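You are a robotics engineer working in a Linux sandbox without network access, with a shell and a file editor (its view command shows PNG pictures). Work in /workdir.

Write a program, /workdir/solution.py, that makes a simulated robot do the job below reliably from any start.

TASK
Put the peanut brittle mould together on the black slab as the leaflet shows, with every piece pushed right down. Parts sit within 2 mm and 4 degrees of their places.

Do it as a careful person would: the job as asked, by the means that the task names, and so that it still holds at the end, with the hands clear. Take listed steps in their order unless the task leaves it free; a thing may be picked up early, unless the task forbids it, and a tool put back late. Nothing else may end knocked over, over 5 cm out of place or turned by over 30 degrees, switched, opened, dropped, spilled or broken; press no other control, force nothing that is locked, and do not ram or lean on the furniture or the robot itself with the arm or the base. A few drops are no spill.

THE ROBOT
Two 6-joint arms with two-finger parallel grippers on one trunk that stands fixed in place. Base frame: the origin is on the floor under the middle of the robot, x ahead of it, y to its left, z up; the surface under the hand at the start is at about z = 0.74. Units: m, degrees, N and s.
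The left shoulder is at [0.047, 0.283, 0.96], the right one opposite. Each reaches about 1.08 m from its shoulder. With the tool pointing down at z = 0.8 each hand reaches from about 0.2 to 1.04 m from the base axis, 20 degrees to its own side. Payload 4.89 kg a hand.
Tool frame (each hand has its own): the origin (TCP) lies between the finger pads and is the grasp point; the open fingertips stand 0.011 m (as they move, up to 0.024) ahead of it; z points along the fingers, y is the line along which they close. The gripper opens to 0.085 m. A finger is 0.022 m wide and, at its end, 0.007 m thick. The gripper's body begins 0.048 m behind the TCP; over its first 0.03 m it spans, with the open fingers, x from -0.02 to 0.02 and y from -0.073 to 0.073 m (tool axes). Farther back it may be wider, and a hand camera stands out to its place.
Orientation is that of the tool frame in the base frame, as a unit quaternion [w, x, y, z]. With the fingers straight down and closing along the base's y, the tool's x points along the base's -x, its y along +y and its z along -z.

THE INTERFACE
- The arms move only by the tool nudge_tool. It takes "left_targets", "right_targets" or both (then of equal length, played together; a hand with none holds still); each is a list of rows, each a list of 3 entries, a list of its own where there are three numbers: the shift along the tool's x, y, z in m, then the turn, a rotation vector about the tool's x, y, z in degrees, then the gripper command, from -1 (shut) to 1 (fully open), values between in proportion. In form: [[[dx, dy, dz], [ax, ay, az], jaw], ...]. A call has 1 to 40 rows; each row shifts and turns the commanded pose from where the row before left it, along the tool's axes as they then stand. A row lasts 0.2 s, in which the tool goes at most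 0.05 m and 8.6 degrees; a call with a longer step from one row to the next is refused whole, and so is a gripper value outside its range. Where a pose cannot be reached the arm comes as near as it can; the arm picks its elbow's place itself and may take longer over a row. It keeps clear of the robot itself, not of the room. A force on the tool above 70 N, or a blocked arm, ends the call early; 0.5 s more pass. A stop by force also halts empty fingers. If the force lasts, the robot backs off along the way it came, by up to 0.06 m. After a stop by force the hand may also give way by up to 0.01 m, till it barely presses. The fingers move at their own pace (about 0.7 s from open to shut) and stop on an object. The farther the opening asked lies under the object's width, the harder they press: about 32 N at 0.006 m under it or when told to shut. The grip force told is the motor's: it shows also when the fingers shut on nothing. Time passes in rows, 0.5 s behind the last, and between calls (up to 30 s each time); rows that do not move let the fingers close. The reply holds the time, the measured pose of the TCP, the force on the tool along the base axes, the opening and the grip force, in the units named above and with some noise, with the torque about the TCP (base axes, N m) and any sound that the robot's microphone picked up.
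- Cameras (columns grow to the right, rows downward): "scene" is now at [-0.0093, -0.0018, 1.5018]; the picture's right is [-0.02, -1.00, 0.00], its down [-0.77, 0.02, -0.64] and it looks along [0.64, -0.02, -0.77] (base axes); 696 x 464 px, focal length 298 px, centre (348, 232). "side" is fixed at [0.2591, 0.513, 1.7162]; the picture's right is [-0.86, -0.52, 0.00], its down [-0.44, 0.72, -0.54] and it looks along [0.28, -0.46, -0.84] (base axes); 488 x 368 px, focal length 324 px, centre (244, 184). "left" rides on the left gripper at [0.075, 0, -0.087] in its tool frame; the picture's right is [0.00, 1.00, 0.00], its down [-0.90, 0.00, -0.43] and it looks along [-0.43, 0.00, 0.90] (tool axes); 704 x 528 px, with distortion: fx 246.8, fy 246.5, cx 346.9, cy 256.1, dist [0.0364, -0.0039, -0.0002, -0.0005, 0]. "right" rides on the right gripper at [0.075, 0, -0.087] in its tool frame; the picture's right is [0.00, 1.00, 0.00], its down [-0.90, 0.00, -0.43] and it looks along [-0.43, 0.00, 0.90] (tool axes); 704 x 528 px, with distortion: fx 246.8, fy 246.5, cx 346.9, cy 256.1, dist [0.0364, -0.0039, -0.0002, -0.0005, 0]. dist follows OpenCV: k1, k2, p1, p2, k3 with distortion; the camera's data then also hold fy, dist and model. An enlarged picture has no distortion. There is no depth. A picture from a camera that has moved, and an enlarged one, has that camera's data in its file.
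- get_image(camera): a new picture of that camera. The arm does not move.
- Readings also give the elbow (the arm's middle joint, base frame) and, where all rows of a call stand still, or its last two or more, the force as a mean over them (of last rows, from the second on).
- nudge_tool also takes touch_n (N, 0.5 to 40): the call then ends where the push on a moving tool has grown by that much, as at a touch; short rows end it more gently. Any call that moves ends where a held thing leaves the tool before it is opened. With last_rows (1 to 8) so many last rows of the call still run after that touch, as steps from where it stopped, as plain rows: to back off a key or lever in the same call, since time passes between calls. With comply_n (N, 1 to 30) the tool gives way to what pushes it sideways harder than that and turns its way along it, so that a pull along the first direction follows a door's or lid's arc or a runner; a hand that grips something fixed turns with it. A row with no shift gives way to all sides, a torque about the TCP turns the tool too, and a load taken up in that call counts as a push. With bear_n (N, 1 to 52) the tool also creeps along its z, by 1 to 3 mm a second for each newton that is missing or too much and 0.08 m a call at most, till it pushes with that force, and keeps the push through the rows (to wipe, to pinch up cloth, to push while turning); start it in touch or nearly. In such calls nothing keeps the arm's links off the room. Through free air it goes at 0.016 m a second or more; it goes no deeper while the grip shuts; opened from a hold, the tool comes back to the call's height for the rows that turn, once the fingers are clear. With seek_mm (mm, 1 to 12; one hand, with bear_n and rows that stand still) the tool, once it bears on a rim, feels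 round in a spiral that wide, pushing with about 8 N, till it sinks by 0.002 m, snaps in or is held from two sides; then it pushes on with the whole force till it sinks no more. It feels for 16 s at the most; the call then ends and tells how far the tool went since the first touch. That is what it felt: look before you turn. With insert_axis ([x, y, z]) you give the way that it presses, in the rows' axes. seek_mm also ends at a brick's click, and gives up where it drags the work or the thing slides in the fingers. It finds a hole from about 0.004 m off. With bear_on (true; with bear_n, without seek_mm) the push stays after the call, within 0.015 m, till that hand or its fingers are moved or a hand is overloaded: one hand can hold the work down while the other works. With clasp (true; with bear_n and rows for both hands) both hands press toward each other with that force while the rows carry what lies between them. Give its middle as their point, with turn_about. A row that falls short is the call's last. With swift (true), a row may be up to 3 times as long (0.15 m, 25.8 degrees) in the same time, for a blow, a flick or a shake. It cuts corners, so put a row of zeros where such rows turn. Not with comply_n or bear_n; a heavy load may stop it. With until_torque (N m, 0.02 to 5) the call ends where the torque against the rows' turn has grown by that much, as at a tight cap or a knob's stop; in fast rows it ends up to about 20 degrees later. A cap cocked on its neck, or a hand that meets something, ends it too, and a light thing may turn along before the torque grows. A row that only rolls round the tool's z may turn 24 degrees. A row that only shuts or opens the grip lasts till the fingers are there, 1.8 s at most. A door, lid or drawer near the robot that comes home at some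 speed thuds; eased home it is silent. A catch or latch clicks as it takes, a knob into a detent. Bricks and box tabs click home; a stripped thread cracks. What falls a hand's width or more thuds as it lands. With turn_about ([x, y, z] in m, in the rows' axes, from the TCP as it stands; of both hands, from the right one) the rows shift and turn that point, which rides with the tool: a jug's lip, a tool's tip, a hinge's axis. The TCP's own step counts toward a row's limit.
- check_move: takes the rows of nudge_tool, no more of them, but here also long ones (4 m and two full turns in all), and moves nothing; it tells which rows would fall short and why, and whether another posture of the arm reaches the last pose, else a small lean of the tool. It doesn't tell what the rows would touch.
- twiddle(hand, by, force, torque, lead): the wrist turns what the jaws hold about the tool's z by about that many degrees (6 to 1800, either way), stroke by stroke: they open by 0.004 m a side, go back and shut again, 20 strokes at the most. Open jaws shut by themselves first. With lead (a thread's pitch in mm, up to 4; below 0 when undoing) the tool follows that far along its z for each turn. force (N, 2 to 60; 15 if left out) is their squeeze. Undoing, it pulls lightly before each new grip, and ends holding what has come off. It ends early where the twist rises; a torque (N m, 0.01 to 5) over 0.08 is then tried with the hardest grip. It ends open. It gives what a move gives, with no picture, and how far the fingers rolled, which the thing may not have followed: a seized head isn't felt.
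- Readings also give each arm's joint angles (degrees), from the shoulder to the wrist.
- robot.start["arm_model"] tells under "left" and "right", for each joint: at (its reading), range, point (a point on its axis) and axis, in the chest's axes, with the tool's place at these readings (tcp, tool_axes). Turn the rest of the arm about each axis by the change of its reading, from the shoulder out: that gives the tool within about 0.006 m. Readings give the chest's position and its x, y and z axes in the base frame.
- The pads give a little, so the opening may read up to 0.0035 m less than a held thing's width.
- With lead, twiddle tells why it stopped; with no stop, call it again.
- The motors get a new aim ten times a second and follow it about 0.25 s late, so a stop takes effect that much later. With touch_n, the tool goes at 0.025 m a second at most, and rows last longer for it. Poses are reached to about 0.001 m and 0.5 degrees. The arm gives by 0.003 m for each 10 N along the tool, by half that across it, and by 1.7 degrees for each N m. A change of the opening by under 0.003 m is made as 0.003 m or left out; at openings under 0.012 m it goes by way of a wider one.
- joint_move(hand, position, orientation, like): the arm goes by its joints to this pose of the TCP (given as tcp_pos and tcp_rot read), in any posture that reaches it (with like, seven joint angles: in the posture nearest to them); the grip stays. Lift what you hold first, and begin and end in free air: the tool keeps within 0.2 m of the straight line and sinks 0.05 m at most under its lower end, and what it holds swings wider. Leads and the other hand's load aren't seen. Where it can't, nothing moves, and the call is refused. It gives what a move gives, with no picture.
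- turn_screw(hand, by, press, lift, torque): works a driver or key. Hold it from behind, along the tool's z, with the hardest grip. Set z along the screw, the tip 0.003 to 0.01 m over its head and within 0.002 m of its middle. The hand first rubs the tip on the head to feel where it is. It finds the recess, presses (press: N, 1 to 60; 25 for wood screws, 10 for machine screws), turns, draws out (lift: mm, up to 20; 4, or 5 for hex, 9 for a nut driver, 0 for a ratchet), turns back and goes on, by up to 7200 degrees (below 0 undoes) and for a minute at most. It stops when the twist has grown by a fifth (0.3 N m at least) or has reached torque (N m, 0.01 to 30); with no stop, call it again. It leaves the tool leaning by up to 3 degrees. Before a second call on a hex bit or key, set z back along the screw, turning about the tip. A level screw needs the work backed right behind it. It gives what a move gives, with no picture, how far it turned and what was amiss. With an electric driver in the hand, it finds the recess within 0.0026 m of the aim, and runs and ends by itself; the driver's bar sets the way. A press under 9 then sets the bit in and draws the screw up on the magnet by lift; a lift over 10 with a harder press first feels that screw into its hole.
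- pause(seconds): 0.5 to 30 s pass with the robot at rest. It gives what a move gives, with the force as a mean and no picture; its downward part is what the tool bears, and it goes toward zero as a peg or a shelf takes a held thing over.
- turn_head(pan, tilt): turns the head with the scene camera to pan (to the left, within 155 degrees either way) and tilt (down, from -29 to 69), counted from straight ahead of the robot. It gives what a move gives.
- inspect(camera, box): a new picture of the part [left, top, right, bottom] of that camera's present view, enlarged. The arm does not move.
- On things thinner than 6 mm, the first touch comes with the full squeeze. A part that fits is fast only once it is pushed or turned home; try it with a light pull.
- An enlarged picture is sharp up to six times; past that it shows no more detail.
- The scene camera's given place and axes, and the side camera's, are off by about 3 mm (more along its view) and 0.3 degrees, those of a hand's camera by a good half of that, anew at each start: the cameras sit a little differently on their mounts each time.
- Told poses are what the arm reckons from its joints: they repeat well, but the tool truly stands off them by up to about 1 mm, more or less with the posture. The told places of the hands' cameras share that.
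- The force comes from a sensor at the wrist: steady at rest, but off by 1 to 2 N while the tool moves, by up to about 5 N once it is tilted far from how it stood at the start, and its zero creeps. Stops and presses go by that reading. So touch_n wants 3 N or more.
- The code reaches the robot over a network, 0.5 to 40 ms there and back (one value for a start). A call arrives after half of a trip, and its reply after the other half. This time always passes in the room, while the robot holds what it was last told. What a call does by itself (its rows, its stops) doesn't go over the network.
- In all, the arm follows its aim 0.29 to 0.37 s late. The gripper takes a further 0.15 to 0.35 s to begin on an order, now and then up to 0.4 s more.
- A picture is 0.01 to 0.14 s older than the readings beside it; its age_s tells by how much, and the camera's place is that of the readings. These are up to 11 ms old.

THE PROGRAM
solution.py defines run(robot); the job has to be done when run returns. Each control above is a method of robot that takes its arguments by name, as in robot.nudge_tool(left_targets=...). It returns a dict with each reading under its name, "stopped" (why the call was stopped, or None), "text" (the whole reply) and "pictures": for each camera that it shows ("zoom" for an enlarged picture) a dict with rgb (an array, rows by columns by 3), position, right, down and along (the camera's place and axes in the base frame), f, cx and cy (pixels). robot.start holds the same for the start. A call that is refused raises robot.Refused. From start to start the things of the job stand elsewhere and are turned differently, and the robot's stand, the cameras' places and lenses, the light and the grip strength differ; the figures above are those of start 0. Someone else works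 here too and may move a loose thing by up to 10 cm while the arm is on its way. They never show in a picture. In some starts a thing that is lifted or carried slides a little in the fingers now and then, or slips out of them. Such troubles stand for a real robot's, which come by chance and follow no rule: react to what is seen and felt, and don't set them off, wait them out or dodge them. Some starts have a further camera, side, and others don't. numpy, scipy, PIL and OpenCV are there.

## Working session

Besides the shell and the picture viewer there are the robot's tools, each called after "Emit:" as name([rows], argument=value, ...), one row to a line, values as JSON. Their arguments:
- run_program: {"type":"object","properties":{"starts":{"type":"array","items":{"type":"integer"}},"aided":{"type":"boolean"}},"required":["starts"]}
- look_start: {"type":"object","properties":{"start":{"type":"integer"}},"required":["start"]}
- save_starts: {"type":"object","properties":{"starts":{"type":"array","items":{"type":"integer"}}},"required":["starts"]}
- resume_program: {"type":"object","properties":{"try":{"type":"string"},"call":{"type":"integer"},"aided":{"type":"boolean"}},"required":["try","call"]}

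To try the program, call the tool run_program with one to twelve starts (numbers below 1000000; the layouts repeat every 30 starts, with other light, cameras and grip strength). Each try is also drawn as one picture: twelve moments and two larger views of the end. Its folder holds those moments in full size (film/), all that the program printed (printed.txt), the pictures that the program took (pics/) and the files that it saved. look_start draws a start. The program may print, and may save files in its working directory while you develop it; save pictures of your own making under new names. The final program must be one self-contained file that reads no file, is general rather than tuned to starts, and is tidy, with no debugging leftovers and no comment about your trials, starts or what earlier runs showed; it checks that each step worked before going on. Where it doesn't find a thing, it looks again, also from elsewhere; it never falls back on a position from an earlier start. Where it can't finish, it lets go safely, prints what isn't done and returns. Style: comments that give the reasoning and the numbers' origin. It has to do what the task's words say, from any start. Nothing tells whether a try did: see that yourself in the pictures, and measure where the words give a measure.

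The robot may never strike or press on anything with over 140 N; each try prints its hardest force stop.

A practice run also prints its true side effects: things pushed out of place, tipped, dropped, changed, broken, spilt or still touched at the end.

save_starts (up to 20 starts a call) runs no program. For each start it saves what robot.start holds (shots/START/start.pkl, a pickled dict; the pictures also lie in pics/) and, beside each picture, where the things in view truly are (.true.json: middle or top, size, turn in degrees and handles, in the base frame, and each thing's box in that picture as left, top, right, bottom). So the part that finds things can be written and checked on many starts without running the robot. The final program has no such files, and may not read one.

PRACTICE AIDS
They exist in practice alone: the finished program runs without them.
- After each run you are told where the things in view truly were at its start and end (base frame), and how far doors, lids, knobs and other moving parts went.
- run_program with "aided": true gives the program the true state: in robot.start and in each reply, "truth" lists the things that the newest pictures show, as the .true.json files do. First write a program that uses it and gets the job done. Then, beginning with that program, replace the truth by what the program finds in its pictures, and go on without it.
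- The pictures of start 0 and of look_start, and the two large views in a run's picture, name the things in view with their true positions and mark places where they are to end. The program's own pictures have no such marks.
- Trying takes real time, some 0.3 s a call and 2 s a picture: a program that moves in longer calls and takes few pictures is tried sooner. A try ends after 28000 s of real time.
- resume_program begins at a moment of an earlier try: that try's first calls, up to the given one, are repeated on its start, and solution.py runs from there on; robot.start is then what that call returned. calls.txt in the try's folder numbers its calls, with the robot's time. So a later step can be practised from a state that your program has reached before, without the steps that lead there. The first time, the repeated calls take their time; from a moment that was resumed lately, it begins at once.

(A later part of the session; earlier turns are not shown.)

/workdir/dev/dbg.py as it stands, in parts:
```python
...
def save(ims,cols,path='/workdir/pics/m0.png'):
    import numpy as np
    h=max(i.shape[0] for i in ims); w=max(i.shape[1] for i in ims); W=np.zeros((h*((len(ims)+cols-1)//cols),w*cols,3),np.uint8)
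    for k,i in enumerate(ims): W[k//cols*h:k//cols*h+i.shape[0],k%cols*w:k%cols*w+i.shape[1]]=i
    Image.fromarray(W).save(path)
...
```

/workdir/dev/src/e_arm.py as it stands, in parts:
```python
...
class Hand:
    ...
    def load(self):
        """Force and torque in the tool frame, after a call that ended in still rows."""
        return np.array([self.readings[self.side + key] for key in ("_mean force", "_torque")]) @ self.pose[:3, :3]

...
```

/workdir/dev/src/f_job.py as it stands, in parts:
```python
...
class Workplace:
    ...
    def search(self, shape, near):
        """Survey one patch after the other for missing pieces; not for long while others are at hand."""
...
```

Emit:
run_program(starts=[20,21,22,23,24,25,26,27,28,29], aided=false)

```text
start 20: the program ran to its end; ended at 1378 s after 615 calls; force stops 0; side effects: none; picture: runs/059_start20/film.png
truly, at the start (base frame, m): stone slab middle [0.596, 0.027, 0.759], turned -98.0 degrees; grooved rail middle [0.544, 0.408, 0.764], turned -15.0 degrees; grooved rail middle [0.608, 0.336, 0.764], turned 179.0 degrees; long divider middle [0.607, 0.288, 0.764], turned -1.0 degrees; long divider middle [0.606, 0.244, 0.764], turned -1.0 degrees; end wall middle [0.493, -0.446, 0.763], turned -94.0 degrees; end wall middle [0.557, -0.492, 0.759], turned 123.0 degrees; short divider middle [0.575, -0.175, 0.764], turned 0.0 degrees; short divider middle [0.575, -0.214, 0.764], turned 0.0 degrees; short divider middle [0.575, -0.253, 0.764], turned 0.0 degrees; short divider middle [0.575, -0.292, 0.764], turned 0.0 degrees; short divider middle [0.575, -0.331, 0.764], turned 0.0 degrees; divider board middle [0.575, -0.295, 0.75], turned -90.0 degrees; rail board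 middle [0.608, 0.318, 0.75], turned -91.0 degrees; leaflet middle [0.87, 0.03, 0.873], turned -90.0 degrees
truly, at the end (base frame, m): stone slab middle [0.598, 0.027, 0.759], turned -97.0 degrees; grooved rail middle [0.526, 0.037, 0.772], turned 82.0 degrees; grooved rail middle [0.671, 0.017, 0.772], turned -97.0 degrees; long divider middle [0.578, 0.029, 0.772], turned 82.0 degrees; long divider middle [0.62, 0.024, 0.772], turned 82.0 degrees; end wall middle [0.584, -0.08, 0.772], turned 172.0 degrees; end wall middle [0.613, 0.134, 0.772], turned 173.0 degrees; short divider middle [0.608, 0.096, 0.772], turned -8.0 degrees; short divider middle [0.603, 0.061, 0.772], turned -8.0 degrees; short divider middle [0.599, 0.027, 0.772], turned -7.0 degrees; short divider middle [0.589, -0.043, 0.772], turned -8.0 degrees; short divider middle [0.594, -0.008, 0.772], turned -8.0 degrees; rail board middle [0.608, 0.319, 0.75], turned -91.0 degrees; napkin middle [0.356, -0.679, 0.755], its own corners [[0.382, -0.654, 0.74], [0.426, -0.714, 0.759], [0.368, -0.81, 0.741], [0.245, -0.589, 0.741]], 38% lying open; divider board middle [0.575, -0.294, 0.75], turned -90.0 degrees

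start 21: the program ran to its end; ended at 1445 s after 616 calls; force stops 0; side effects: none; picture: runs/059_start21/film.png
truly, at the start (base frame, m): stone slab middle [0.547, 0.085, 0.759], turned -92.0 degrees; grooved rail middle [0.616, 0.517, 0.759], turned 158.0 degrees; grooved rail middle [0.585, 0.391, 0.764], turned 177.0 degrees; long divider middle [0.583, 0.343, 0.764], turned -3.0 degrees; long divider middle [0.581, 0.299, 0.764], turned -3.0 degrees; end wall middle [0.563, -0.463, 0.754], turned -125.0 degrees; end wall middle [0.67, -0.371, 0.745], turned -92.0 degrees; short divider middle [0.591, -0.114, 0.764], turned -5.0 degrees; short divider middle [0.588, -0.153, 0.764], turned -5.0 degrees; short divider middle [0.584, -0.192, 0.764], turned -5.0 degrees; short divider middle [0.58, -0.23, 0.764], turned -5.0 degrees; short divider middle [0.577, -0.269, 0.764], turned -5.0 degrees; divider board middle [0.58, -0.233, 0.75], turned -95.0 degrees; rail board middle [0.584, 0.373, 0.75], turned -93.0 degrees; leaflet middle [0.861, 0.107, 0.873], turned -88.0 degrees
truly, at the end (base frame, m): stone slab middle [0.549, 0.085, 0.759], turned -92.0 degrees; grooved rail middle [0.476, 0.088, 0.772], turned 88.0 degrees; grooved rail middle [0.622, 0.082, 0.772], turned -92.0 degrees; long divider middle [0.529, 0.086, 0.772], turned 88.0 degrees; long divider middle [0.571, 0.084, 0.772], turned 88.0 degrees; end wall middle [0.554, 0.193, 0.772], turned 177.0 degrees; end wall middle [0.545, -0.023, 0.772], turned -2.0 degrees; short divider middle [0.553, 0.155, 0.772], turned -3.0 degrees; short divider middle [0.551, 0.12, 0.772], turned -2.0 degrees; short divider middle [0.55, 0.085, 0.772], turned -2.0 degrees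; short divider middle [0.548, 0.05, 0.772], turned -2.0 degrees; short divider middle [0.547, 0.015, 0.772], turned -2.0 degrees; rail board middle [0.584, 0.373, 0.75], turned -93.0 degrees; napkin middle [0.356, -0.629, 0.755], its own corners [[0.382, -0.604, 0.74], [0.426, -0.664, 0.759], [0.368, -0.76, 0.741], [0.245, -0.539, 0.741]], 38% lying open; divider board middle [0.58, -0.232, 0.75], turned -96.0 degrees

start 22: the program ran to its end; ended at 1677 s after 721 calls; force stops 0; side effects: none; picture: runs/059_start22/film.png
truly, at the start (base frame, m): stone slab middle [0.66, 0.078, 0.759], turned -85.0 degrees; grooved rail middle [0.685, 0.532, 0.754], turned -3.0 degrees; grooved rail middle [0.678, 0.384, 0.764], turned -175.0 degrees; long divider middle [0.682, 0.337, 0.764], turned 5.0 degrees; long divider middle [0.686, 0.293, 0.764], turned 5.0 degrees; end wall middle [0.561, -0.38, 0.745], turned 84.0 degrees; end wall middle [0.64, -0.421, 0.761], turned -84.0 degrees; short divider middle [0.675, -0.125, 0.764], turned 0.0 degrees; short divider middle [0.675, -0.164, 0.764], turned 0.0 degrees; short divider middle [0.675, -0.203, 0.764], turned 0.0 degrees; short divider middle [0.675, -0.242, 0.764], turned 0.0 degrees; short divider middle [0.675, -0.281, 0.764], turned 0.0 degrees; rail board middle [0.679, 0.366, 0.75], turned -85.0 degrees; divider board middle [0.675, -0.245, 0.75], turned -90.0 degrees; leaflet middle [0.958, 0.105, 0.873], turned -88.0 degrees
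truly, at the end (base frame, m): stone slab middle [0.663, 0.078, 0.759], turned -85.0 degrees; grooved rail middle [0.59, 0.072, 0.772], turned 95.0 degrees; grooved rail middle [0.736, 0.085, 0.772], turned -85.0 degrees; long divider middle [0.642, 0.077, 0.772], turned -85.0 degrees; long divider middle [0.684, 0.08, 0.772], turned -85.0 degrees; end wall middle [0.673, -0.029, 0.772], turned 5.0 degrees; end wall middle [0.654, 0.186, 0.772], turned 5.0 degrees; short divider middle [0.657, 0.148, 0.772], turned 5.0 degrees; short divider middle [0.66, 0.113, 0.772], turned 5.0 degrees; short divider middle [0.663, 0.079, 0.772], turned 5.0 degrees; short divider middle [0.666, 0.044, 0.772], turned 5.0 degrees; short divider middle [0.669, 0.009, 0.772], turned 5.0 degrees; napkin middle [0.456, -0.629, 0.755], its own corners [[0.482, -0.604, 0.74], [0.526, -0.664, 0.759], [0.468, -0.76, 0.741], [0.345, -0.539, 0.741]], 38% lying open; rail board middle [0.679, 0.366, 0.75], turned -85.0 degrees; divider board middle [0.675, -0.245, 0.75], turned -90.0 degrees

start 23: the program ran to its end; ended at 1228 s after 545 calls; force stops 0; side effects: none; picture: runs/059_start23/film.png
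truly, at the start (base frame, m): stone slab middle [0.648, 0.149, 0.759], turned -90.0 degrees; grooved rail middle [0.725, 0.536, 0.763], turned 7.0 degrees; grooved rail middle [0.635, 0.452, 0.764], turned 177.0 degrees; long divider middle [0.633, 0.404, 0.764], turned -3.0 degrees; long divider middle [0.631, 0.36, 0.764], turned -3.0 degrees; end wall middle [0.745, -0.211, 0.754], turned 68.0 degrees; end wall middle [0.558, -0.371, 0.759], turned 32.0 degrees; short divider middle [0.625, -0.075, 0.764], turned 0.0 degrees; short divider middle [0.625, -0.114, 0.764], turned 0.0 degrees; short divider middle [0.625, -0.153, 0.764], turned 0.0 degrees; short divider middle [0.625, -0.192, 0.764], turned 0.0 degrees; short divider middle [0.625, -0.231, 0.764], turned 0.0 degrees; divider board middle [0.625, -0.195, 0.75], turned -90.0 degrees; rail board middle [0.635, 0.434, 0.75], turned -93.0 degrees
truly, at the end (base frame, m): stone slab middle [0.649, 0.15, 0.759], turned -90.0 degrees; grooved rail middle [0.576, 0.149, 0.772], turned 90.0 degrees; grooved rail middle [0.722, 0.15, 0.772], turned -90.0 degrees; long divider middle [0.629, 0.15, 0.772], turned 90.0 degrees; long divider middle [0.67, 0.15, 0.772], turned 90.0 degrees; end wall middle [0.65, 0.258, 0.772], turned 0.0 degrees; end wall middle [0.649, 0.042, 0.772], turned 0.0 degrees; short divider middle [0.649, 0.22, 0.772], turned 0.0 degrees; short divider middle [0.649, 0.185, 0.772], turned 0.0 degrees; short divider middle [0.649, 0.15, 0.772], turned 0.0 degrees; short divider middle [0.649, 0.115, 0.772], turned 0.0 degrees; short divider middle [0.649, 0.08, 0.772], turned 0.0 degrees; napkin middle [0.406, -0.579, 0.755], its own corners [[0.432, -0.554, 0.74], [0.476, -0.614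, 0.759], [0.418, -0.71, 0.741], [0.295, -0.489, 0.741]], 38% lying open; rail board middle [0.634, 0.433, 0.75], turned -93.0 degrees; divider board middle [0.625, -0.195, 0.75], turned -90.0 degrees

start 24: the program ran to its end; ended at 1255 s after 555 calls; force stops 0; side effects: none; picture: runs/059_start24/film.png
truly, at the start (base frame, m): stone slab middle [0.591, 0.188, 0.759], turned -85.0 degrees; grooved rail middle [0.553, 0.607, 0.76], turned 151.0 degrees; grooved rail middle [0.589, 0.485, 0.764], turned 179.0 degrees; long divider middle [0.588, 0.437, 0.764], turned -1.0 degrees; long divider middle [0.587, 0.393, 0.764], turned -1.0 degrees; end wall middle [0.53, 0.008, 0.754], turned 3.0 degrees; end wall middle [0.625, -0.332, 0.754], turned -178.0 degrees; short divider middle [0.575, -0.025, 0.764], turned 0.0 degrees; short divider middle [0.575, -0.064, 0.764], turned 0.0 degrees; short divider middle [0.575, -0.103, 0.764], turned 0.0 degrees; short divider middle [0.575, -0.142, 0.764], turned 0.0 degrees; short divider middle [0.575, -0.181, 0.764], turned 0.0 degrees; divider board middle [0.575, -0.145, 0.75], turned -90.0 degrees; rail board middle [0.588, 0.467, 0.75], turned -91.0 degrees; leaflet middle [0.87, 0.18, 0.873], turned -90.0 degrees
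truly, at the end (base frame, m): stone slab middle [0.593, 0.188, 0.759], turned -85.0 degrees; grooved rail middle [0.521, 0.183, 0.772], turned 95.0 degrees; grooved rail middle [0.666, 0.195, 0.772], turned -85.0 degrees; long divider middle [0.573, 0.187, 0.772], turned -85.0 degrees; long divider middle [0.615, 0.191, 0.772], turned -85.0 degrees; end wall middle [0.585, 0.296, 0.772], turned 5.0 degrees; end wall middle [0.602, 0.081, 0.772], turned -175.0 degrees; short divider middle [0.588, 0.259, 0.772], turned 5.0 degrees; short divider middle [0.591, 0.224, 0.772], turned 5.0 degrees; short divider middle [0.594, 0.189, 0.772], turned 5.0 degrees; short divider middle [0.597, 0.154, 0.772], turned 5.0 degrees; short divider middle [0.6, 0.119, 0.772], turned 5.0 degrees; rail board middle [0.588, 0.467, 0.75], turned -91.0 degrees; napkin middle [0.357, -0.529, 0.755], its own corners [[0.382, -0.504, 0.74], [0.426, -0.564, 0.759], [0.369, -0.66, 0.741], [0.245, -0.439, 0.741]], 38% lying open; divider board middle [0.575, -0.142, 0.75], turned -90.0 degrees

start 25: the program ran to its end; ended at 1241 s after 553 calls; force stops 1, the hardest at 70 N; side effects: none; picture: runs/059_start25/film.png
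truly, at the start (base frame, m): stone slab middle [0.663, -0.016, 0.759], turned -97.0 degrees; grooved rail middle [0.695, 0.436, 0.76], turned 55.0 degrees; grooved rail middle [0.694, 0.294, 0.764], turned -175.0 degrees; long divider middle [0.698, 0.246, 0.764], turned 5.0 degrees; long divider middle [0.702, 0.202, 0.764], turned 5.0 degrees; end wall middle [0.692, -0.558, 0.754], turned -92.0 degrees; end wall middle [0.638, -0.505, 0.762], turned -110.0 degrees; short divider middle [0.667, -0.222, 0.764], turned 2.0 degrees; short divider middle [0.669, -0.261, 0.764], turned 2.0 degrees; short divider middle [0.67, -0.3, 0.764], turned 2.0 degrees; short divider middle [0.671, -0.339, 0.764], turned 2.0 degrees; short divider middle [0.673, -0.378, 0.764], turned 2.0 degrees; divider board middle [0.671, -0.342, 0.75], turned -88.0 degrees; rail board middle [0.696, 0.276, 0.75], turned -85.0 degrees
truly, at the end (base frame, m): stone slab middle [0.664, -0.016, 0.759], turned -97.0 degrees; grooved rail middle [0.592, -0.007, 0.772], turned 83.0 degrees; grooved rail middle [0.737, -0.025, 0.772], turned -97.0 degrees; long divider middle [0.644, -0.013, 0.772], turned 83.0 degrees; long divider middle [0.686, -0.018, 0.772], turned 83.0 degrees; end wall middle [0.652, -0.123, 0.772], turned 173.0 degrees; end wall middle [0.678, 0.091, 0.772], turned 173.0 degrees; short divider middle [0.673, 0.054, 0.772], turned -7.0 degrees; short divider middle [0.669, 0.019, 0.772], turned -7.0 degrees; short divider middle [0.665, -0.016, 0.772], turned -7.0 degrees; short divider middle [0.661, -0.051, 0.772], turned -7.0 degrees; short divider middle [0.656, -0.085, 0.772], turned -7.0 degrees; napkin middle [0.456, -0.729, 0.755], its own corners [[0.482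, -0.704, 0.74], [0.526, -0.764, 0.759], [0.468, -0.86, 0.741], [0.345, -0.639, 0.741]], 38% lying open; rail board middle [0.696, 0.275, 0.75], turned -85.0 degrees; divider board middle [0.671, -0.341, 0.75], turned -88.0 degrees

start 26: the program ran to its end; ended at 1370 s after 590 calls; force stops 1, the hardest at 70 N; side effects: none; picture: runs/059_start26/film.png
truly, at the start (base frame, m): stone slab middle [0.635, 0.126, 0.759], turned -92.0 degrees; grooved rail middle [0.746, 0.552, 0.751], turned -177.0 degrees; grooved rail middle [0.688, 0.446, 0.764], turned 178.0 degrees; long divider middle [0.687, 0.398, 0.764], turned -2.0 degrees; long divider middle [0.685, 0.354, 0.764], turned -2.0 degrees; end wall middle [0.775, -0.276, 0.754], turned -98.0 degrees; end wall middle [0.597, -0.349, 0.754], turned 175.0 degrees; short divider middle [0.675, -0.075, 0.764], turned 0.0 degrees; short divider middle [0.675, -0.114, 0.764], turned 0.0 degrees; short divider middle [0.675, -0.153, 0.764], turned 0.0 degrees; short divider middle [0.675, -0.192, 0.764], turned 0.0 degrees; short divider middle [0.675, -0.231, 0.764], turned 0.0 degrees; rail board middle [0.687, 0.428, 0.75], turned -92.0 degrees; divider board middle [0.675, -0.195, 0.75], turned -90.0 degrees; leaflet middle [0.97, 0.13, 0.873], turned -90.0 degrees
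truly, at the end (base frame, m): stone slab middle [0.637, 0.126, 0.759], turned -92.0 degrees; grooved rail middle [0.71, 0.124, 0.772], turned 88.0 degrees; grooved rail middle [0.564, 0.129, 0.772], turned 88.0 degrees; long divider middle [0.616, 0.127, 0.772], turned 88.0 degrees; long divider middle [0.659, 0.126, 0.772], turned 88.0 degrees; end wall middle [0.634, 0.019, 0.772], turned 178.0 degrees; end wall middle [0.641, 0.234, 0.772], turned 178.0 degrees; short divider middle [0.64, 0.197, 0.772], turned -2.0 degrees; short divider middle [0.639, 0.162, 0.772], turned -2.0 degrees; short divider middle [0.638, 0.127, 0.772], turned -2.0 degrees; short divider middle [0.637, 0.092, 0.772], turned -2.0 degrees; short divider middle [0.635, 0.057, 0.772], turned -2.0 degrees; napkin middle [0.456, -0.579, 0.755], its own corners [[0.482, -0.554, 0.74], [0.526, -0.614, 0.759], [0.468, -0.71, 0.741], [0.345, -0.489, 0.741]], 38% lying open; rail board middle [0.688, 0.429, 0.75], turned -92.0 degrees; divider board middle [0.675, -0.195, 0.75], turned -90.0 degrees

start 27: the program ran to its end; ended at 1313 s after 574 calls; force stops 0; side effects: none; picture: runs/059_start27/film.png
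truly, at the start (base frame, m): stone slab middle [0.561, 0.085, 0.759], turned -95.0 degrees; grooved rail middle [0.616, 0.521, 0.76], turned 147.0 degrees; grooved rail middle [0.598, 0.395, 0.764], turned 178.0 degrees; long divider middle [0.597, 0.347, 0.764], turned -2.0 degrees; long divider middle [0.595, 0.303, 0.764], turned -2.0 degrees; end wall middle [0.667, -0.409, 0.762], turned 104.0 degrees; end wall middle [0.53, -0.41, 0.761], turned 132.0 degrees; short divider middle [0.594, -0.127, 0.764], turned 0.0 degrees; short divider middle [0.593, -0.166, 0.764], turned 0.0 degrees; short divider middle [0.593, -0.205, 0.764], turned 0.0 degrees; short divider middle [0.593, -0.244, 0.764], turned 0.0 degrees; short divider middle [0.592, -0.283, 0.764], turned 0.0 degrees; divider board middle [0.593, -0.247, 0.75], turned -90.0 degrees; rail board middle [0.598, 0.377, 0.75], turned -92.0 degrees; leaflet middle [0.87, 0.08, 0.873], turned -90.0 degrees
truly, at the end (base frame, m): stone slab middle [0.564, 0.086, 0.759], turned -95.0 degrees; grooved rail middle [0.49, 0.092, 0.772], turned 85.0 degrees; grooved rail middle [0.637, 0.079, 0.772], turned -95.0 degrees; long divider middle [0.543, 0.088, 0.772], turned 85.0 degrees; long divider middle [0.585, 0.084, 0.772], turned 85.0 degrees; end wall middle [0.554, -0.022, 0.772], turned 175.0 degrees; end wall middle [0.573, 0.193, 0.772], turned 175.0 degrees; short divider middle [0.57, 0.155, 0.772], turned -5.0 degrees; short divider middle [0.567, 0.121, 0.772], turned -5.0 degrees; short divider middle [0.564, 0.086, 0.772], turned -5.0 degrees; short divider middle [0.561, 0.051, 0.772], turned -5.0 degrees; short divider middle [0.558, 0.016, 0.772], turned -5.0 degrees; rail board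 middle [0.598, 0.377, 0.75], turned -92.0 degrees; napkin middle [0.356, -0.629, 0.755], its own corners [[0.382, -0.604, 0.74], [0.426, -0.664, 0.759], [0.368, -0.76, 0.741], [0.245, -0.539, 0.741]], 38% lying open; divider board middle [0.593, -0.247, 0.75], turned -90.0 degrees

start 28: the program ran to its end; ended at 1213 s after 542 calls; force stops 1, the hardest at 70 N; side effects: none; picture: runs/059_start28/film.png
truly, at the start (base frame, m): stone slab middle [0.565, -0.029, 0.759], turned -94.0 degrees; grooved rail middle [0.654, 0.4, 0.761], turned -34.0 degrees; grooved rail middle [0.593, 0.289, 0.764], turned 179.0 degrees; long divider middle [0.592, 0.241, 0.764], turned -1.0 degrees; long divider middle [0.591, 0.197, 0.764], turned -1.0 degrees; end wall middle [0.541, -0.53, 0.76], turned 79.0 degrees; end wall middle [0.464, -0.277, 0.745], turned 91.0 degrees; short divider middle [0.575, -0.225, 0.764], turned 0.0 degrees; short divider middle [0.575, -0.264, 0.764], turned 0.0 degrees; short divider middle [0.575, -0.303, 0.764], turned 0.0 degrees; short divider middle [0.575, -0.342, 0.764], turned 0.0 degrees; short divider middle [0.575, -0.381, 0.764], turned 0.0 degrees; divider board middle [0.575, -0.345, 0.75], turned -90.0 degrees; rail board middle [0.593, 0.271, 0.75], turned -91.0 degrees; leaflet middle [0.87, -0.021, 0.873], turned -90.0 degrees
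truly, at the end (base frame, m): stone slab middle [0.566, -0.029, 0.759], turned -94.0 degrees; grooved rail middle [0.494, -0.024, 0.772], turned 86.0 degrees; grooved rail middle [0.64, -0.034, 0.772], turned -94.0 degrees; long divider middle [0.546, -0.028, 0.772], turned 86.0 degrees; long divider middle [0.588, -0.03, 0.772], turned 86.0 degrees; end wall middle [0.574, 0.079, 0.772], turned -4.0 degrees; end wall middle [0.56, -0.137, 0.772], turned -4.0 degrees; short divider middle [0.572, 0.041, 0.772], turned -3.0 degrees; short divider middle [0.57, 0.006, 0.772], turned -3.0 degrees; short divider middle [0.567, -0.029, 0.772], turned -3.0 degrees; short divider middle [0.565, -0.064, 0.772], turned -4.0 degrees; short divider middle [0.563, -0.099, 0.772], turned -3.0 degrees; rail board middle [0.593, 0.271, 0.75], turned -91.0 degrees; napkin middle [0.356, -0.729, 0.755], its own corners [[0.382, -0.704, 0.74], [0.426, -0.764, 0.759], [0.368, -0.86, 0.741], [0.245, -0.639, 0.741]], 38% lying open; divider board middle [0.575, -0.344, 0.75], turned -90.0 degrees

start 29: the program ran to its end; ended at 1192 s after 522 calls; force stops 0; side effects: none; picture: runs/059_start29/film.png
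truly, at the start (base frame, m): stone slab middle [0.668, -0.01, 0.759], turned -90.0 degrees; grooved rail middle [0.711, 0.415, 0.76], turned -169.0 degrees; grooved rail middle [0.688, 0.304, 0.764], turned 170.0 degrees; long divider middle [0.68, 0.256, 0.764], turned -10.0 degrees; long divider middle [0.673, 0.213, 0.764], turned -10.0 degrees; end wall middle [0.709, -0.558, 0.754], turned -9.0 degrees; end wall middle [0.729, -0.509, 0.745], turned -170.0 degrees; short divider middle [0.675, -0.227, 0.764], turned -1.0 degrees; short divider middle [0.675, -0.266, 0.764], turned -1.0 degrees; short divider middle [0.674, -0.305, 0.764], turned -1.0 degrees; short divider middle [0.674, -0.344, 0.764], turned -1.0 degrees; short divider middle [0.673, -0.383, 0.764], turned -1.0 degrees; rail board middle [0.685, 0.286, 0.75], turned -100.0 degrees; divider board middle [0.674, -0.347, 0.75], turned -91.0 degrees; leaflet middle [0.967, -0.018, 0.873], turned -91.0 degrees
truly, at the end (base frame, m): stone slab middle [0.67, -0.01, 0.759], turned -90.0 degrees; grooved rail middle [0.597, -0.011, 0.772], turned 90.0 degrees; grooved rail middle [0.743, -0.01, 0.772], turned -90.0 degrees; long divider middle [0.649, -0.01, 0.772], turned -90.0 degrees; long divider middle [0.691, -0.01, 0.772], turned -90.0 degrees; end wall middle [0.67, 0.098, 0.772], turned 0.0 degrees; end wall middle [0.67, -0.118, 0.772], turned 0.0 degrees; short divider middle [0.67, 0.06, 0.772], turned 0.0 degrees; short divider middle [0.67, 0.025, 0.772], turned 0.0 degrees; short divider middle [0.67, -0.01, 0.772], turned 0.0 degrees; short divider middle [0.67, -0.045, 0.772], turned 0.0 degrees; short divider middle [0.67, -0.08, 0.772], turned 0.0 degrees; napkin middle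 [0.456, -0.729, 0.755], its own corners [[0.482, -0.704, 0.74], [0.526, -0.764, 0.759], [0.468, -0.86, 0.741], [0.345, -0.639, 0.741]], 38% lying open; rail board middle [0.685, 0.286, 0.75], turned -100.0 degrees; divider board middle [0.674, -0.339, 0.75], turned -91.0 degrees
```

```bash
cd /workdir; ls runs/059_start20 | head -20; ls runs/059_start20/film; for d in runs/059_*; do echo "== $d printed: [$(cat $d/printed.txt | head -3)]"; done; head -c 1500 runs/059_start20/calls.txt; grep -h -i -E 'thud|left the tool|limit|leant|blocked|refus' runs/059_*/calls.txt | cut -c1-200 | head -30
```

```text
calls.txt
film
film.png
pics
printed.txt
solution.py
00_0s.png
01_48s.png
02_106s.png
03_155s.png
04_220s.png
05_311s.png
06_491s.png
07_682s.png
08_848s.png
09_992s.png
10_1230s.png
11_1378s.png
== runs/059_start20 printed: []
== runs/059_start21 printed: []
== runs/059_start22 printed: []
== runs/059_start23 printed: []
== runs/059_start24 printed: []
== runs/059_start25 printed: []
== runs/059_start26 printed: []
== runs/059_start27 printed: []
== runs/059_start28 printed: []
== runs/059_start29 printed: []
1 0.3 s inspect
2 0.4 s inspect
3 2.9 s nudge_tool
4 5.1 s nudge_tool
5 5.1 s inspect
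6 6.6 s nudge_tool
7 6.6 s inspect
8 9.5 s nudge_tool
9 9.6 s inspect
10 11.5 s nudge_tool
11 15.3 s nudge_tool
12 15.3 s inspect
13 18.6 s nudge_tool
14 18.6 s inspect
15 21.1 s nudge_tool
16 21.1 s inspect
17 23.6 s nudge_tool
18 23.6 s inspect
19 40.6 s nudge_tool
20 43.3 s nudge_tool
21 43.3 s inspect
22 45.6 s nudge_tool
23 45.6 s inspect
24 48.1 s nudge_tool
25 48.1 s inspect
26 58.0 s nudge_tool
27 58.0 s inspect
28 60.9 s nudge_tool
29 61.0 s inspect
30 61.9 s nudge_tool
31 65.9 s nudge_tool
32 67.3 s nudge_tool
33 70.0 s nudge_tool
34 74.3 s nudge_tool
35 74.3 s inspect
36 77.2 s nudge_tool
37 79.4 s nudge_tool
38 82.7 s nudge_tool
39 83.5 s nudge_tool
40 85.2 s nudge_tool
41 86.6 s nudge_tool
42 88.2 s nudge_tool
43 89.5 s nudge_tool
44 91.3 s nudge_tool
45 93.2 s nudge_tool
46 97.5 s nudge_tool
47 106.0 s nudge_tool
48 108.4 s nudge_tool
49 109.2 s nudge_tool
50 111.5 s nudge_tool
51 111.5 s inspect
52 115.1 s nudge_tool
53 115.1 s inspect
54 118.0 s nudge_tool
55 118.0 s inspect
56 119.0 s nudge_tool
57 123.0 s nudge_tool
58 124.5 s nudge_tool
59 127.1 s nudge_tool
60 128.5 s nudge_tool
61 129.8 s nudge_tool
62 131.8 s nudge_tool
63 134.1 s nudge_tool
64 136.3 s nudge_tool
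65 136.3 s inspect
66 138.8 s nudge_tool
67 138.8 s inspect
68 141.3 s nudge_tool
69 141.4 s inspect
70 147.5 s nudge_tool
71 147.6 s inspect
72 150.4 s nudge_tool
73 150.5 s inspect
74 151.4 s nudge_tool
75 15
```

View /workdir/runs/059_start26/film.png

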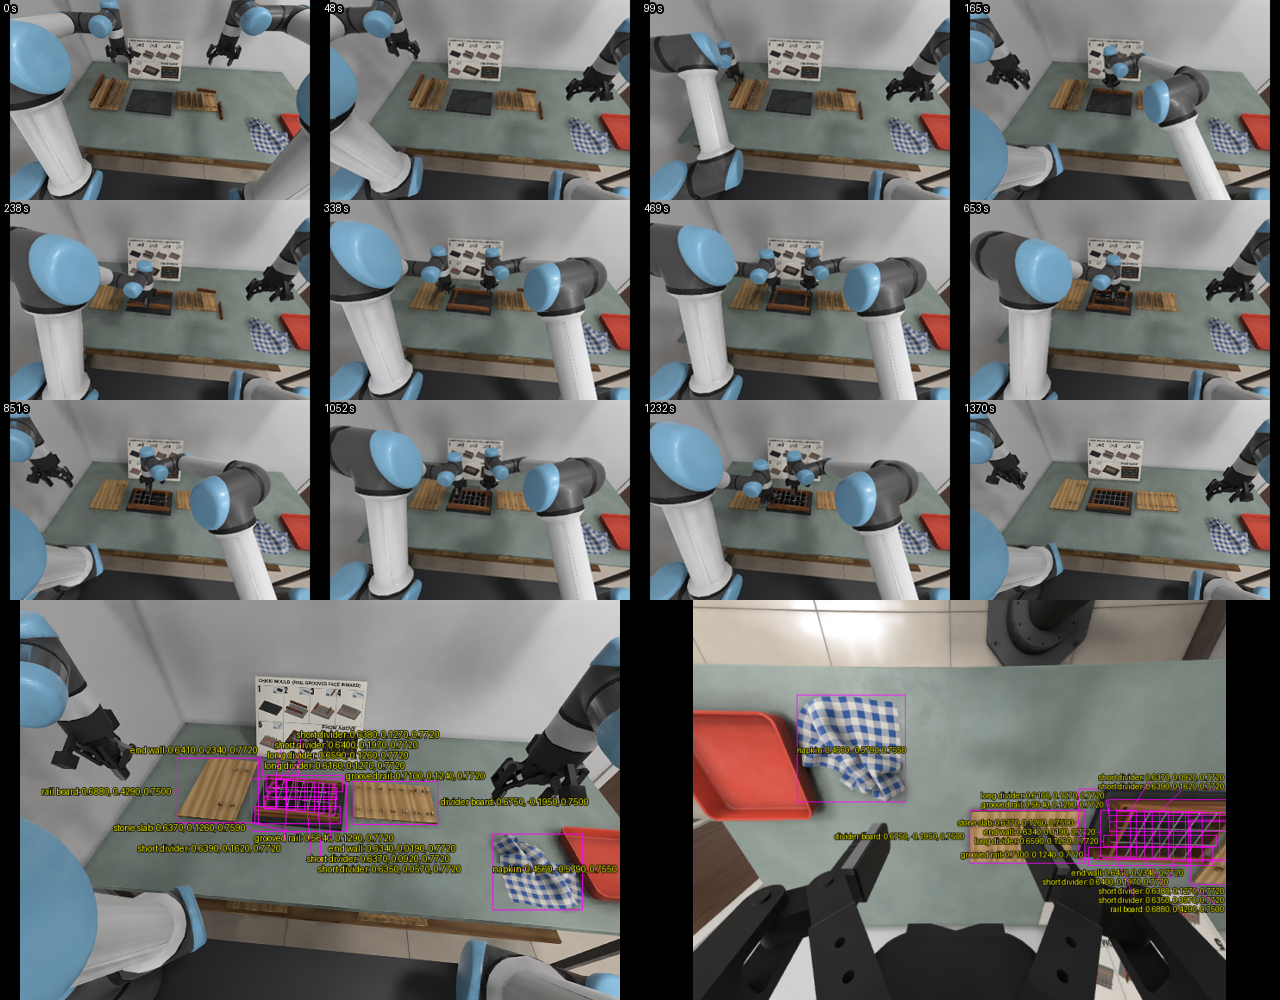

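```bash
cd /workdir; cat dev/mont.py; ls runs/059_start26/pics | tail -8; cat > /tmp/ends.py <<'EOF'
import numpy as np
E={20:((598,27,-97.5),[(526,37),(671,17)],[(578,29),(620,24)],[(584,-80),(613,134)],[(608,96),(603,61),(599,27),(589,-43),(594,-8)]),
21:((549,85,-92),[(476,88),(622,82)],[(529,86),(571,84)],[(554,193),(545,-23)],[(553,155),(551,120),(550,85),(548,50),(547,15)]),
22:((663,78,-85),[(590,72),(736,85)],[(642,77),(684,80)],[(673,-29),(654,186)],[(657,148),(660,113),(663,79),(666,44),(669,9)]),
23:((649,150,-90),[(576,149),(722,150)],[(629,150),(670,150)],[(650,258),(649,42)],[(649,220),(649,185),(649,150),(649,115),(649,80)]),
24:((593,188,-85),[(521,183),(666,195)],[(573,187),(615,191)],[(585,296),(602,81)],[(588,259),(591,224),(594,189),(597,154),(600,119)]),
25:((664,-16,-97),[(592,-7),(737,-25)],[(644,-13),(686,-18)],[(652,-123),(678,91)],[(673,54),(669,19),(665,-16),(661,-51),(656,-85)]),
26:((637,126,-92),[(710,124),(564,129)],[(616,127),(659,126)],[(634,19),(641,234)],[(640,197),(639,162),(638,127),(637,92),(635,57)]),
27:((564,86,-95),[(490,92),(637,79)],[(543,88),(585,84)],[(554,-22),(573,193)],[(570,155),(567,121),(564,86),(561,51),(558,16)]),
28:((566,-29,-94),[(494,-24),(640,-34)],[(546,-28),(588,-30)],[(574,79),(560,-137)],[(572,41),(570,6),(567,-29),(565,-64),(563,-99)]),
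29:((670,-10,-90),[(597,-11),(743,-10)],[(649,-10),(691,-10)],[(670,98),(670,-118)],[(670,60),(670,25),(670,-10),(670,-45),(670,-80)])}
seats=[[(0,73),(0,-73)],[(0,21),(0,-21)],[(108.5,0),(-108.5,0)],[(35*k,0) for k in range(-2,3)]]
for s,(slab,*kinds) in E.items():
    a=np.radians(slab[2]); R=np.array([[np.cos(a),-np.sin(a)],[np.sin(a),np.cos(a)]]); worst=0; used=0
    for P,S in zip(kinds,seats):
        d=np.linalg.norm(((np.array(P)-slab[:2])@R)[:,None]-np.array(S),axis=2); worst=max(worst,d.min(1).max()); used+=len(set(d.argmin(1)))
    print(s,'seats filled',used,'worst offset mm (from values rounded to 1 mm, 1 deg)',round(worst,1))
EOF
python3 /tmp/ends.py
```

```text
import sys
from PIL import Image
out=sys.argv[1]; cols=int(sys.argv[2]); sc=float(sys.argv[3]); fs=sys.argv[4:]
ims=[Image.open(f).convert('RGB') for f in fs]
ims=[i.resize((int(i.width*sc),int(i.height*sc)),Image.LANCZOS) for i in ims]
w=max(i.width for i in ims); h=max(i.height for i in ims)
W=Image.new('RGB',(w*cols,h*((len(ims)+cols-1)//cols)))
for k,i in enumerate(ims): W.paste(i,((k%cols)*w,(k//cols)*h))
W.save(out)
640_zoom.json
640_zoom.png
642_zoom.json
642_zoom.png
644_zoom.json
644_zoom.png
646_zoom.json
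646_zoom.png
20 seats filled 11 worst offset mm (from values rounded to 1 mm, 1 deg) 1.2
21 seats filled 11 worst offset mm (from values rounded to 1 mm, 1 deg) 1.6
22 seats filled 11 worst offset mm (from values rounded to 1 mm, 1 deg) 1.2
23 seats filled 11 worst offset mm (from values rounded to 1 mm, 1 deg) 1.1
24 seats filled 11 worst offset mm (from values rounded to 1 mm, 1 deg) 1.7
25 seats filled 11 worst offset mm (from values rounded to 1 mm, 1 deg) 1.4
26 seats filled 11 worst offset mm (from values rounded to 1 mm, 1 deg) 1.6
27 seats filled 11 worst offset mm (from values rounded to 1 mm, 1 deg) 1.3
28 seats filled 11 worst offset mm (from values rounded to 1 mm, 1 deg) 1.9
29 seats filled 11 worst offset mm (from values rounded to 1 mm, 1 deg) 1.0
```

```bash
cd /workdir; python3 dev/mont.py /tmp/ends.png 3 0.62 $(for s in 20 21 22 23 24 25 26 27 28 29; do ls runs/059_start$s/pics/*_zoom.png | sort -V | tail -2 | head -1; done); python3 dev/mont.py /tmp/e26.png 2 1.0 $(ls runs/059_start26/pics/*_zoom.png | sort -V | tail -3)
```

```text
(no output)
```

View /tmp/ends.png

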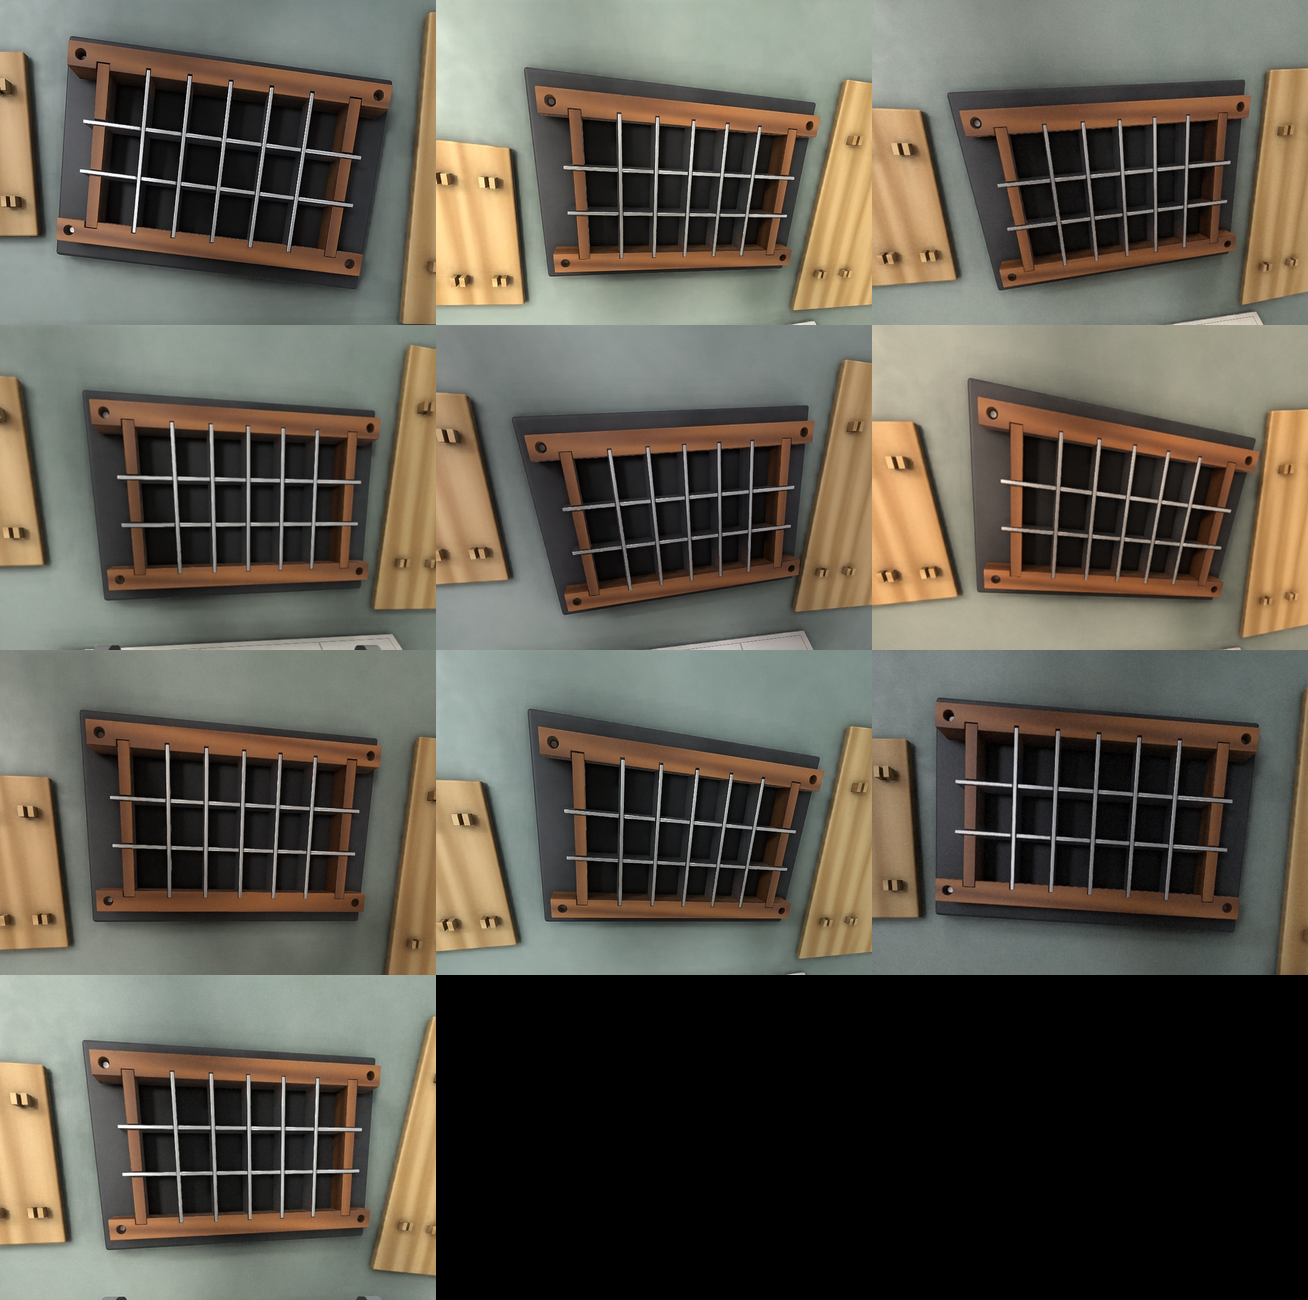

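View /tmp/e26.png

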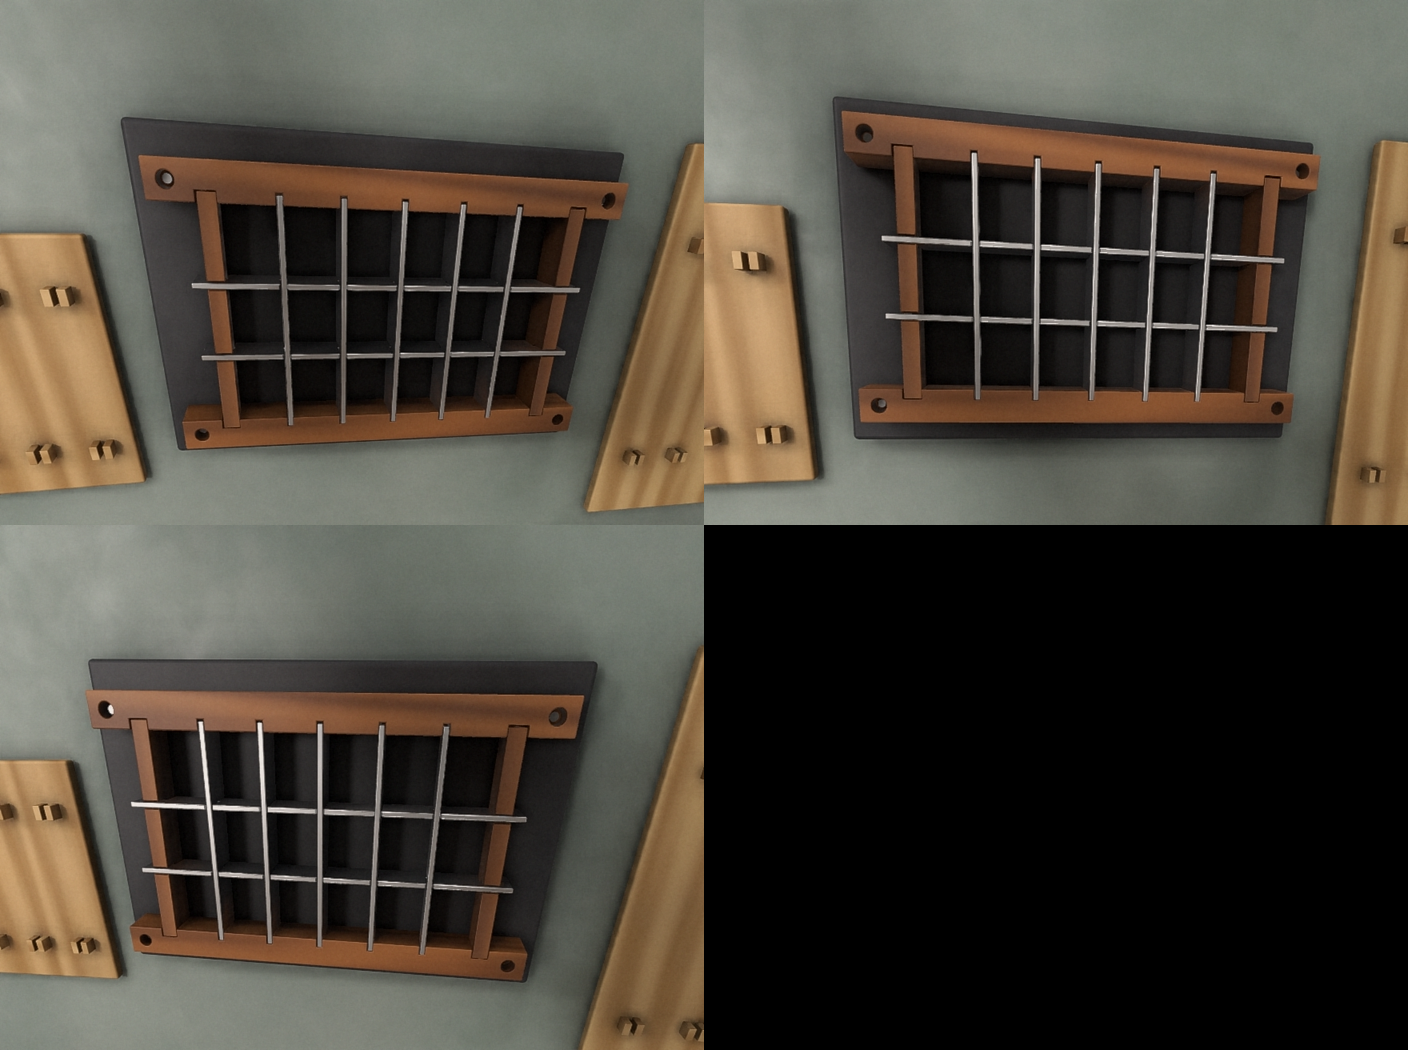

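```bash
cd /workdir; cat runs/059_start26/pics/640_zoom.json | head -c 600; echo; cat > /tmp/surv.py <<'EOF'
import glob,json,re,numpy as np,sys
for d in sorted(glob.glob('/workdir/runs/%s_*'%sys.argv[1])):
    calls=[l.split() for l in open(d+'/calls.txt')]
    ins=[(int(c[0]),float(c[1])) for c in calls if c[3]=='inspect']
    fs=sorted(glob.glob(d+'/pics/*_zoom.json'),key=lambda f:int(re.search(r'/(\d+)_zoom',f)[1]))
    assert len(ins)==len(fs),(len(ins),len(fs))
    s=''
    for (n,t),f in zip(ins,fs):
        j=json.load(open(f)); p=j.get('position') or j.get('pos'); z=p[2]-0.74
        s+='S' if 0.33<z<0.5 and j['along'][2]<-0.92 else 'H' if z>0.38 else 'M' if z>0.255 else '.'
    print(d[-7:],len(calls),s)
    for m in re.finditer('S{3,}',s):
        print('    survey at pic',[re.search(r'/(\d+)_zoom',fs[k])[1] for k in range(m.start(),m.end())],'call',ins[m.start()],np.round(np.mean([json.load(open(fs[k]))['position'] for k in range(m.start(),m.start()+3)],0),2))
EOF
python3 /tmp/surv.py 059
```

```text
{"position": [0.5328, 0.0665, 1.1584], "right": [0.0016, 1.0, 0.0079], "down": [0.904, -0.0048, 0.4276], "along": [0.4276, 0.0064, -0.904], "f": 253.4, "cx": 346.7, "cy": 254.7, "age_s": 0.046}
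start20 615 HMHHHHSHSHHS...M..HHS...M...M...M...M...M...M...M...M..HSS...M..M..MHMSM
start21 616 MMHHHHSHSHHS...M...M...M..M..M...M...M...M...M...M...M...MHMMS
start22 721 MHHHHHSHSHHS...M...M...M..M..M...M...M...M...M...M...M...MHMMS
start23 545 HMHHHHSHSHHS...M...M...M...M...M..HHS...M...M...M...M...M...MHMSS
start24 555 HMHHHHSHSHHS...M...M...M...M...M...M...M...M...M...M...MHMMS
start25 553 MMHHHHSHSHHS...M...M...M...M...M...M...M...M...M...M...MHMMS
start26 590 HHHHHHSHSHHS..HHS..M..MHSS...M...M...M...M...M...M...M...M...M...MHMSM
start27 574 MMHHHHSHSHHS...M...M...MM..M...M...M...M...M...M...M...MHMMS
start28 542 HHHHHHSHSHHS...M...M...M..HHSHSS..M..M...M...M...M...M...M...M...MHMSM
start29 522 MMHHHHSHSHHS...M...M...M..M..M...M...M...M...M...M...M.HHS...MHMSS
```

```bash
cd /workdir; cat > /tmp/surv2.py <<'EOF'
import glob,json,re,numpy as np,sys
from PIL import Image,ImageDraw
rows=[]
for d in sorted(glob.glob('/workdir/runs/059_*')):
    calls=[l.split() for l in open(d+'/calls.txt')]
    ins=[(int(c[0]),float(c[1])) for c in calls if c[3]=='inspect']
    fs=sorted(glob.glob(d+'/pics/*_zoom.json'),key=lambda f:int(re.search(r'/(\d+)_zoom',f)[1]))
    hi=''.join('H' if json.load(open(f))['position'][2]-.74>0.33 else '.' for f in fs)
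    for m in list(re.finditer('H{3,}',hi))[1:-1]:
        k=m.start(); print(d[-7:],'pics',len(m[0]),'calls',[ins[i] for i in range(k-3,k+1)],'next',ins[m.end()])
        rows.append([(d[-7:]+' call %d'%ins[i][0],fs[i][:-4]+'png') for i in (k-2,k-1,k+1,m.end())])
for part in range(0,len(rows),4):
    W=Image.new('RGB',(4*400,300*len(rows[part:part+4])))
    for r,row in enumerate(rows[part:part+4]):
        for c,(t,f) in enumerate(row):
            im=Image.open(f).convert('RGB'); im.thumbnail((400,300)); ImageDraw.Draw(im).text((4,4),t,fill='yellow'); W.paste(im,(c*400,r*300))
    W.save('/tmp/tr%d.png'%(part//4))
EOF
python3 /tmp/surv2.py
```

```text
start20 pics 3 calls [(51, 111.5), (53, 115.1), (55, 118.0), (65, 136.3)] next (71, 147.6)
start20 pics 3 calls [(382, 847.8), (384, 851.3), (386, 854.2), (396, 874.8)] next (402, 885.6)
start23 pics 3 calls [(271, 631.2), (273, 634.4), (275, 637.3), (284, 653.7)] next (290, 667.3)
start26 pics 3 calls [(25, 50.8), (27, 63.9), (29, 66.8), (34, 75.7)] next (40, 91.5)
start26 pics 3 calls [(51, 115.7), (59, 133.1), (75, 171.3), (83, 197.6)] next (89, 208.8)
start28 pics 6 calls [(143, 323.0), (145, 327.6), (147, 330.5), (155, 346.9)] next (172, 385.2)
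start29 pics 3 calls [(372, 847.9), (392, 894.0), (394, 897.8), (399, 906.6)] next (405, 917.5)
```

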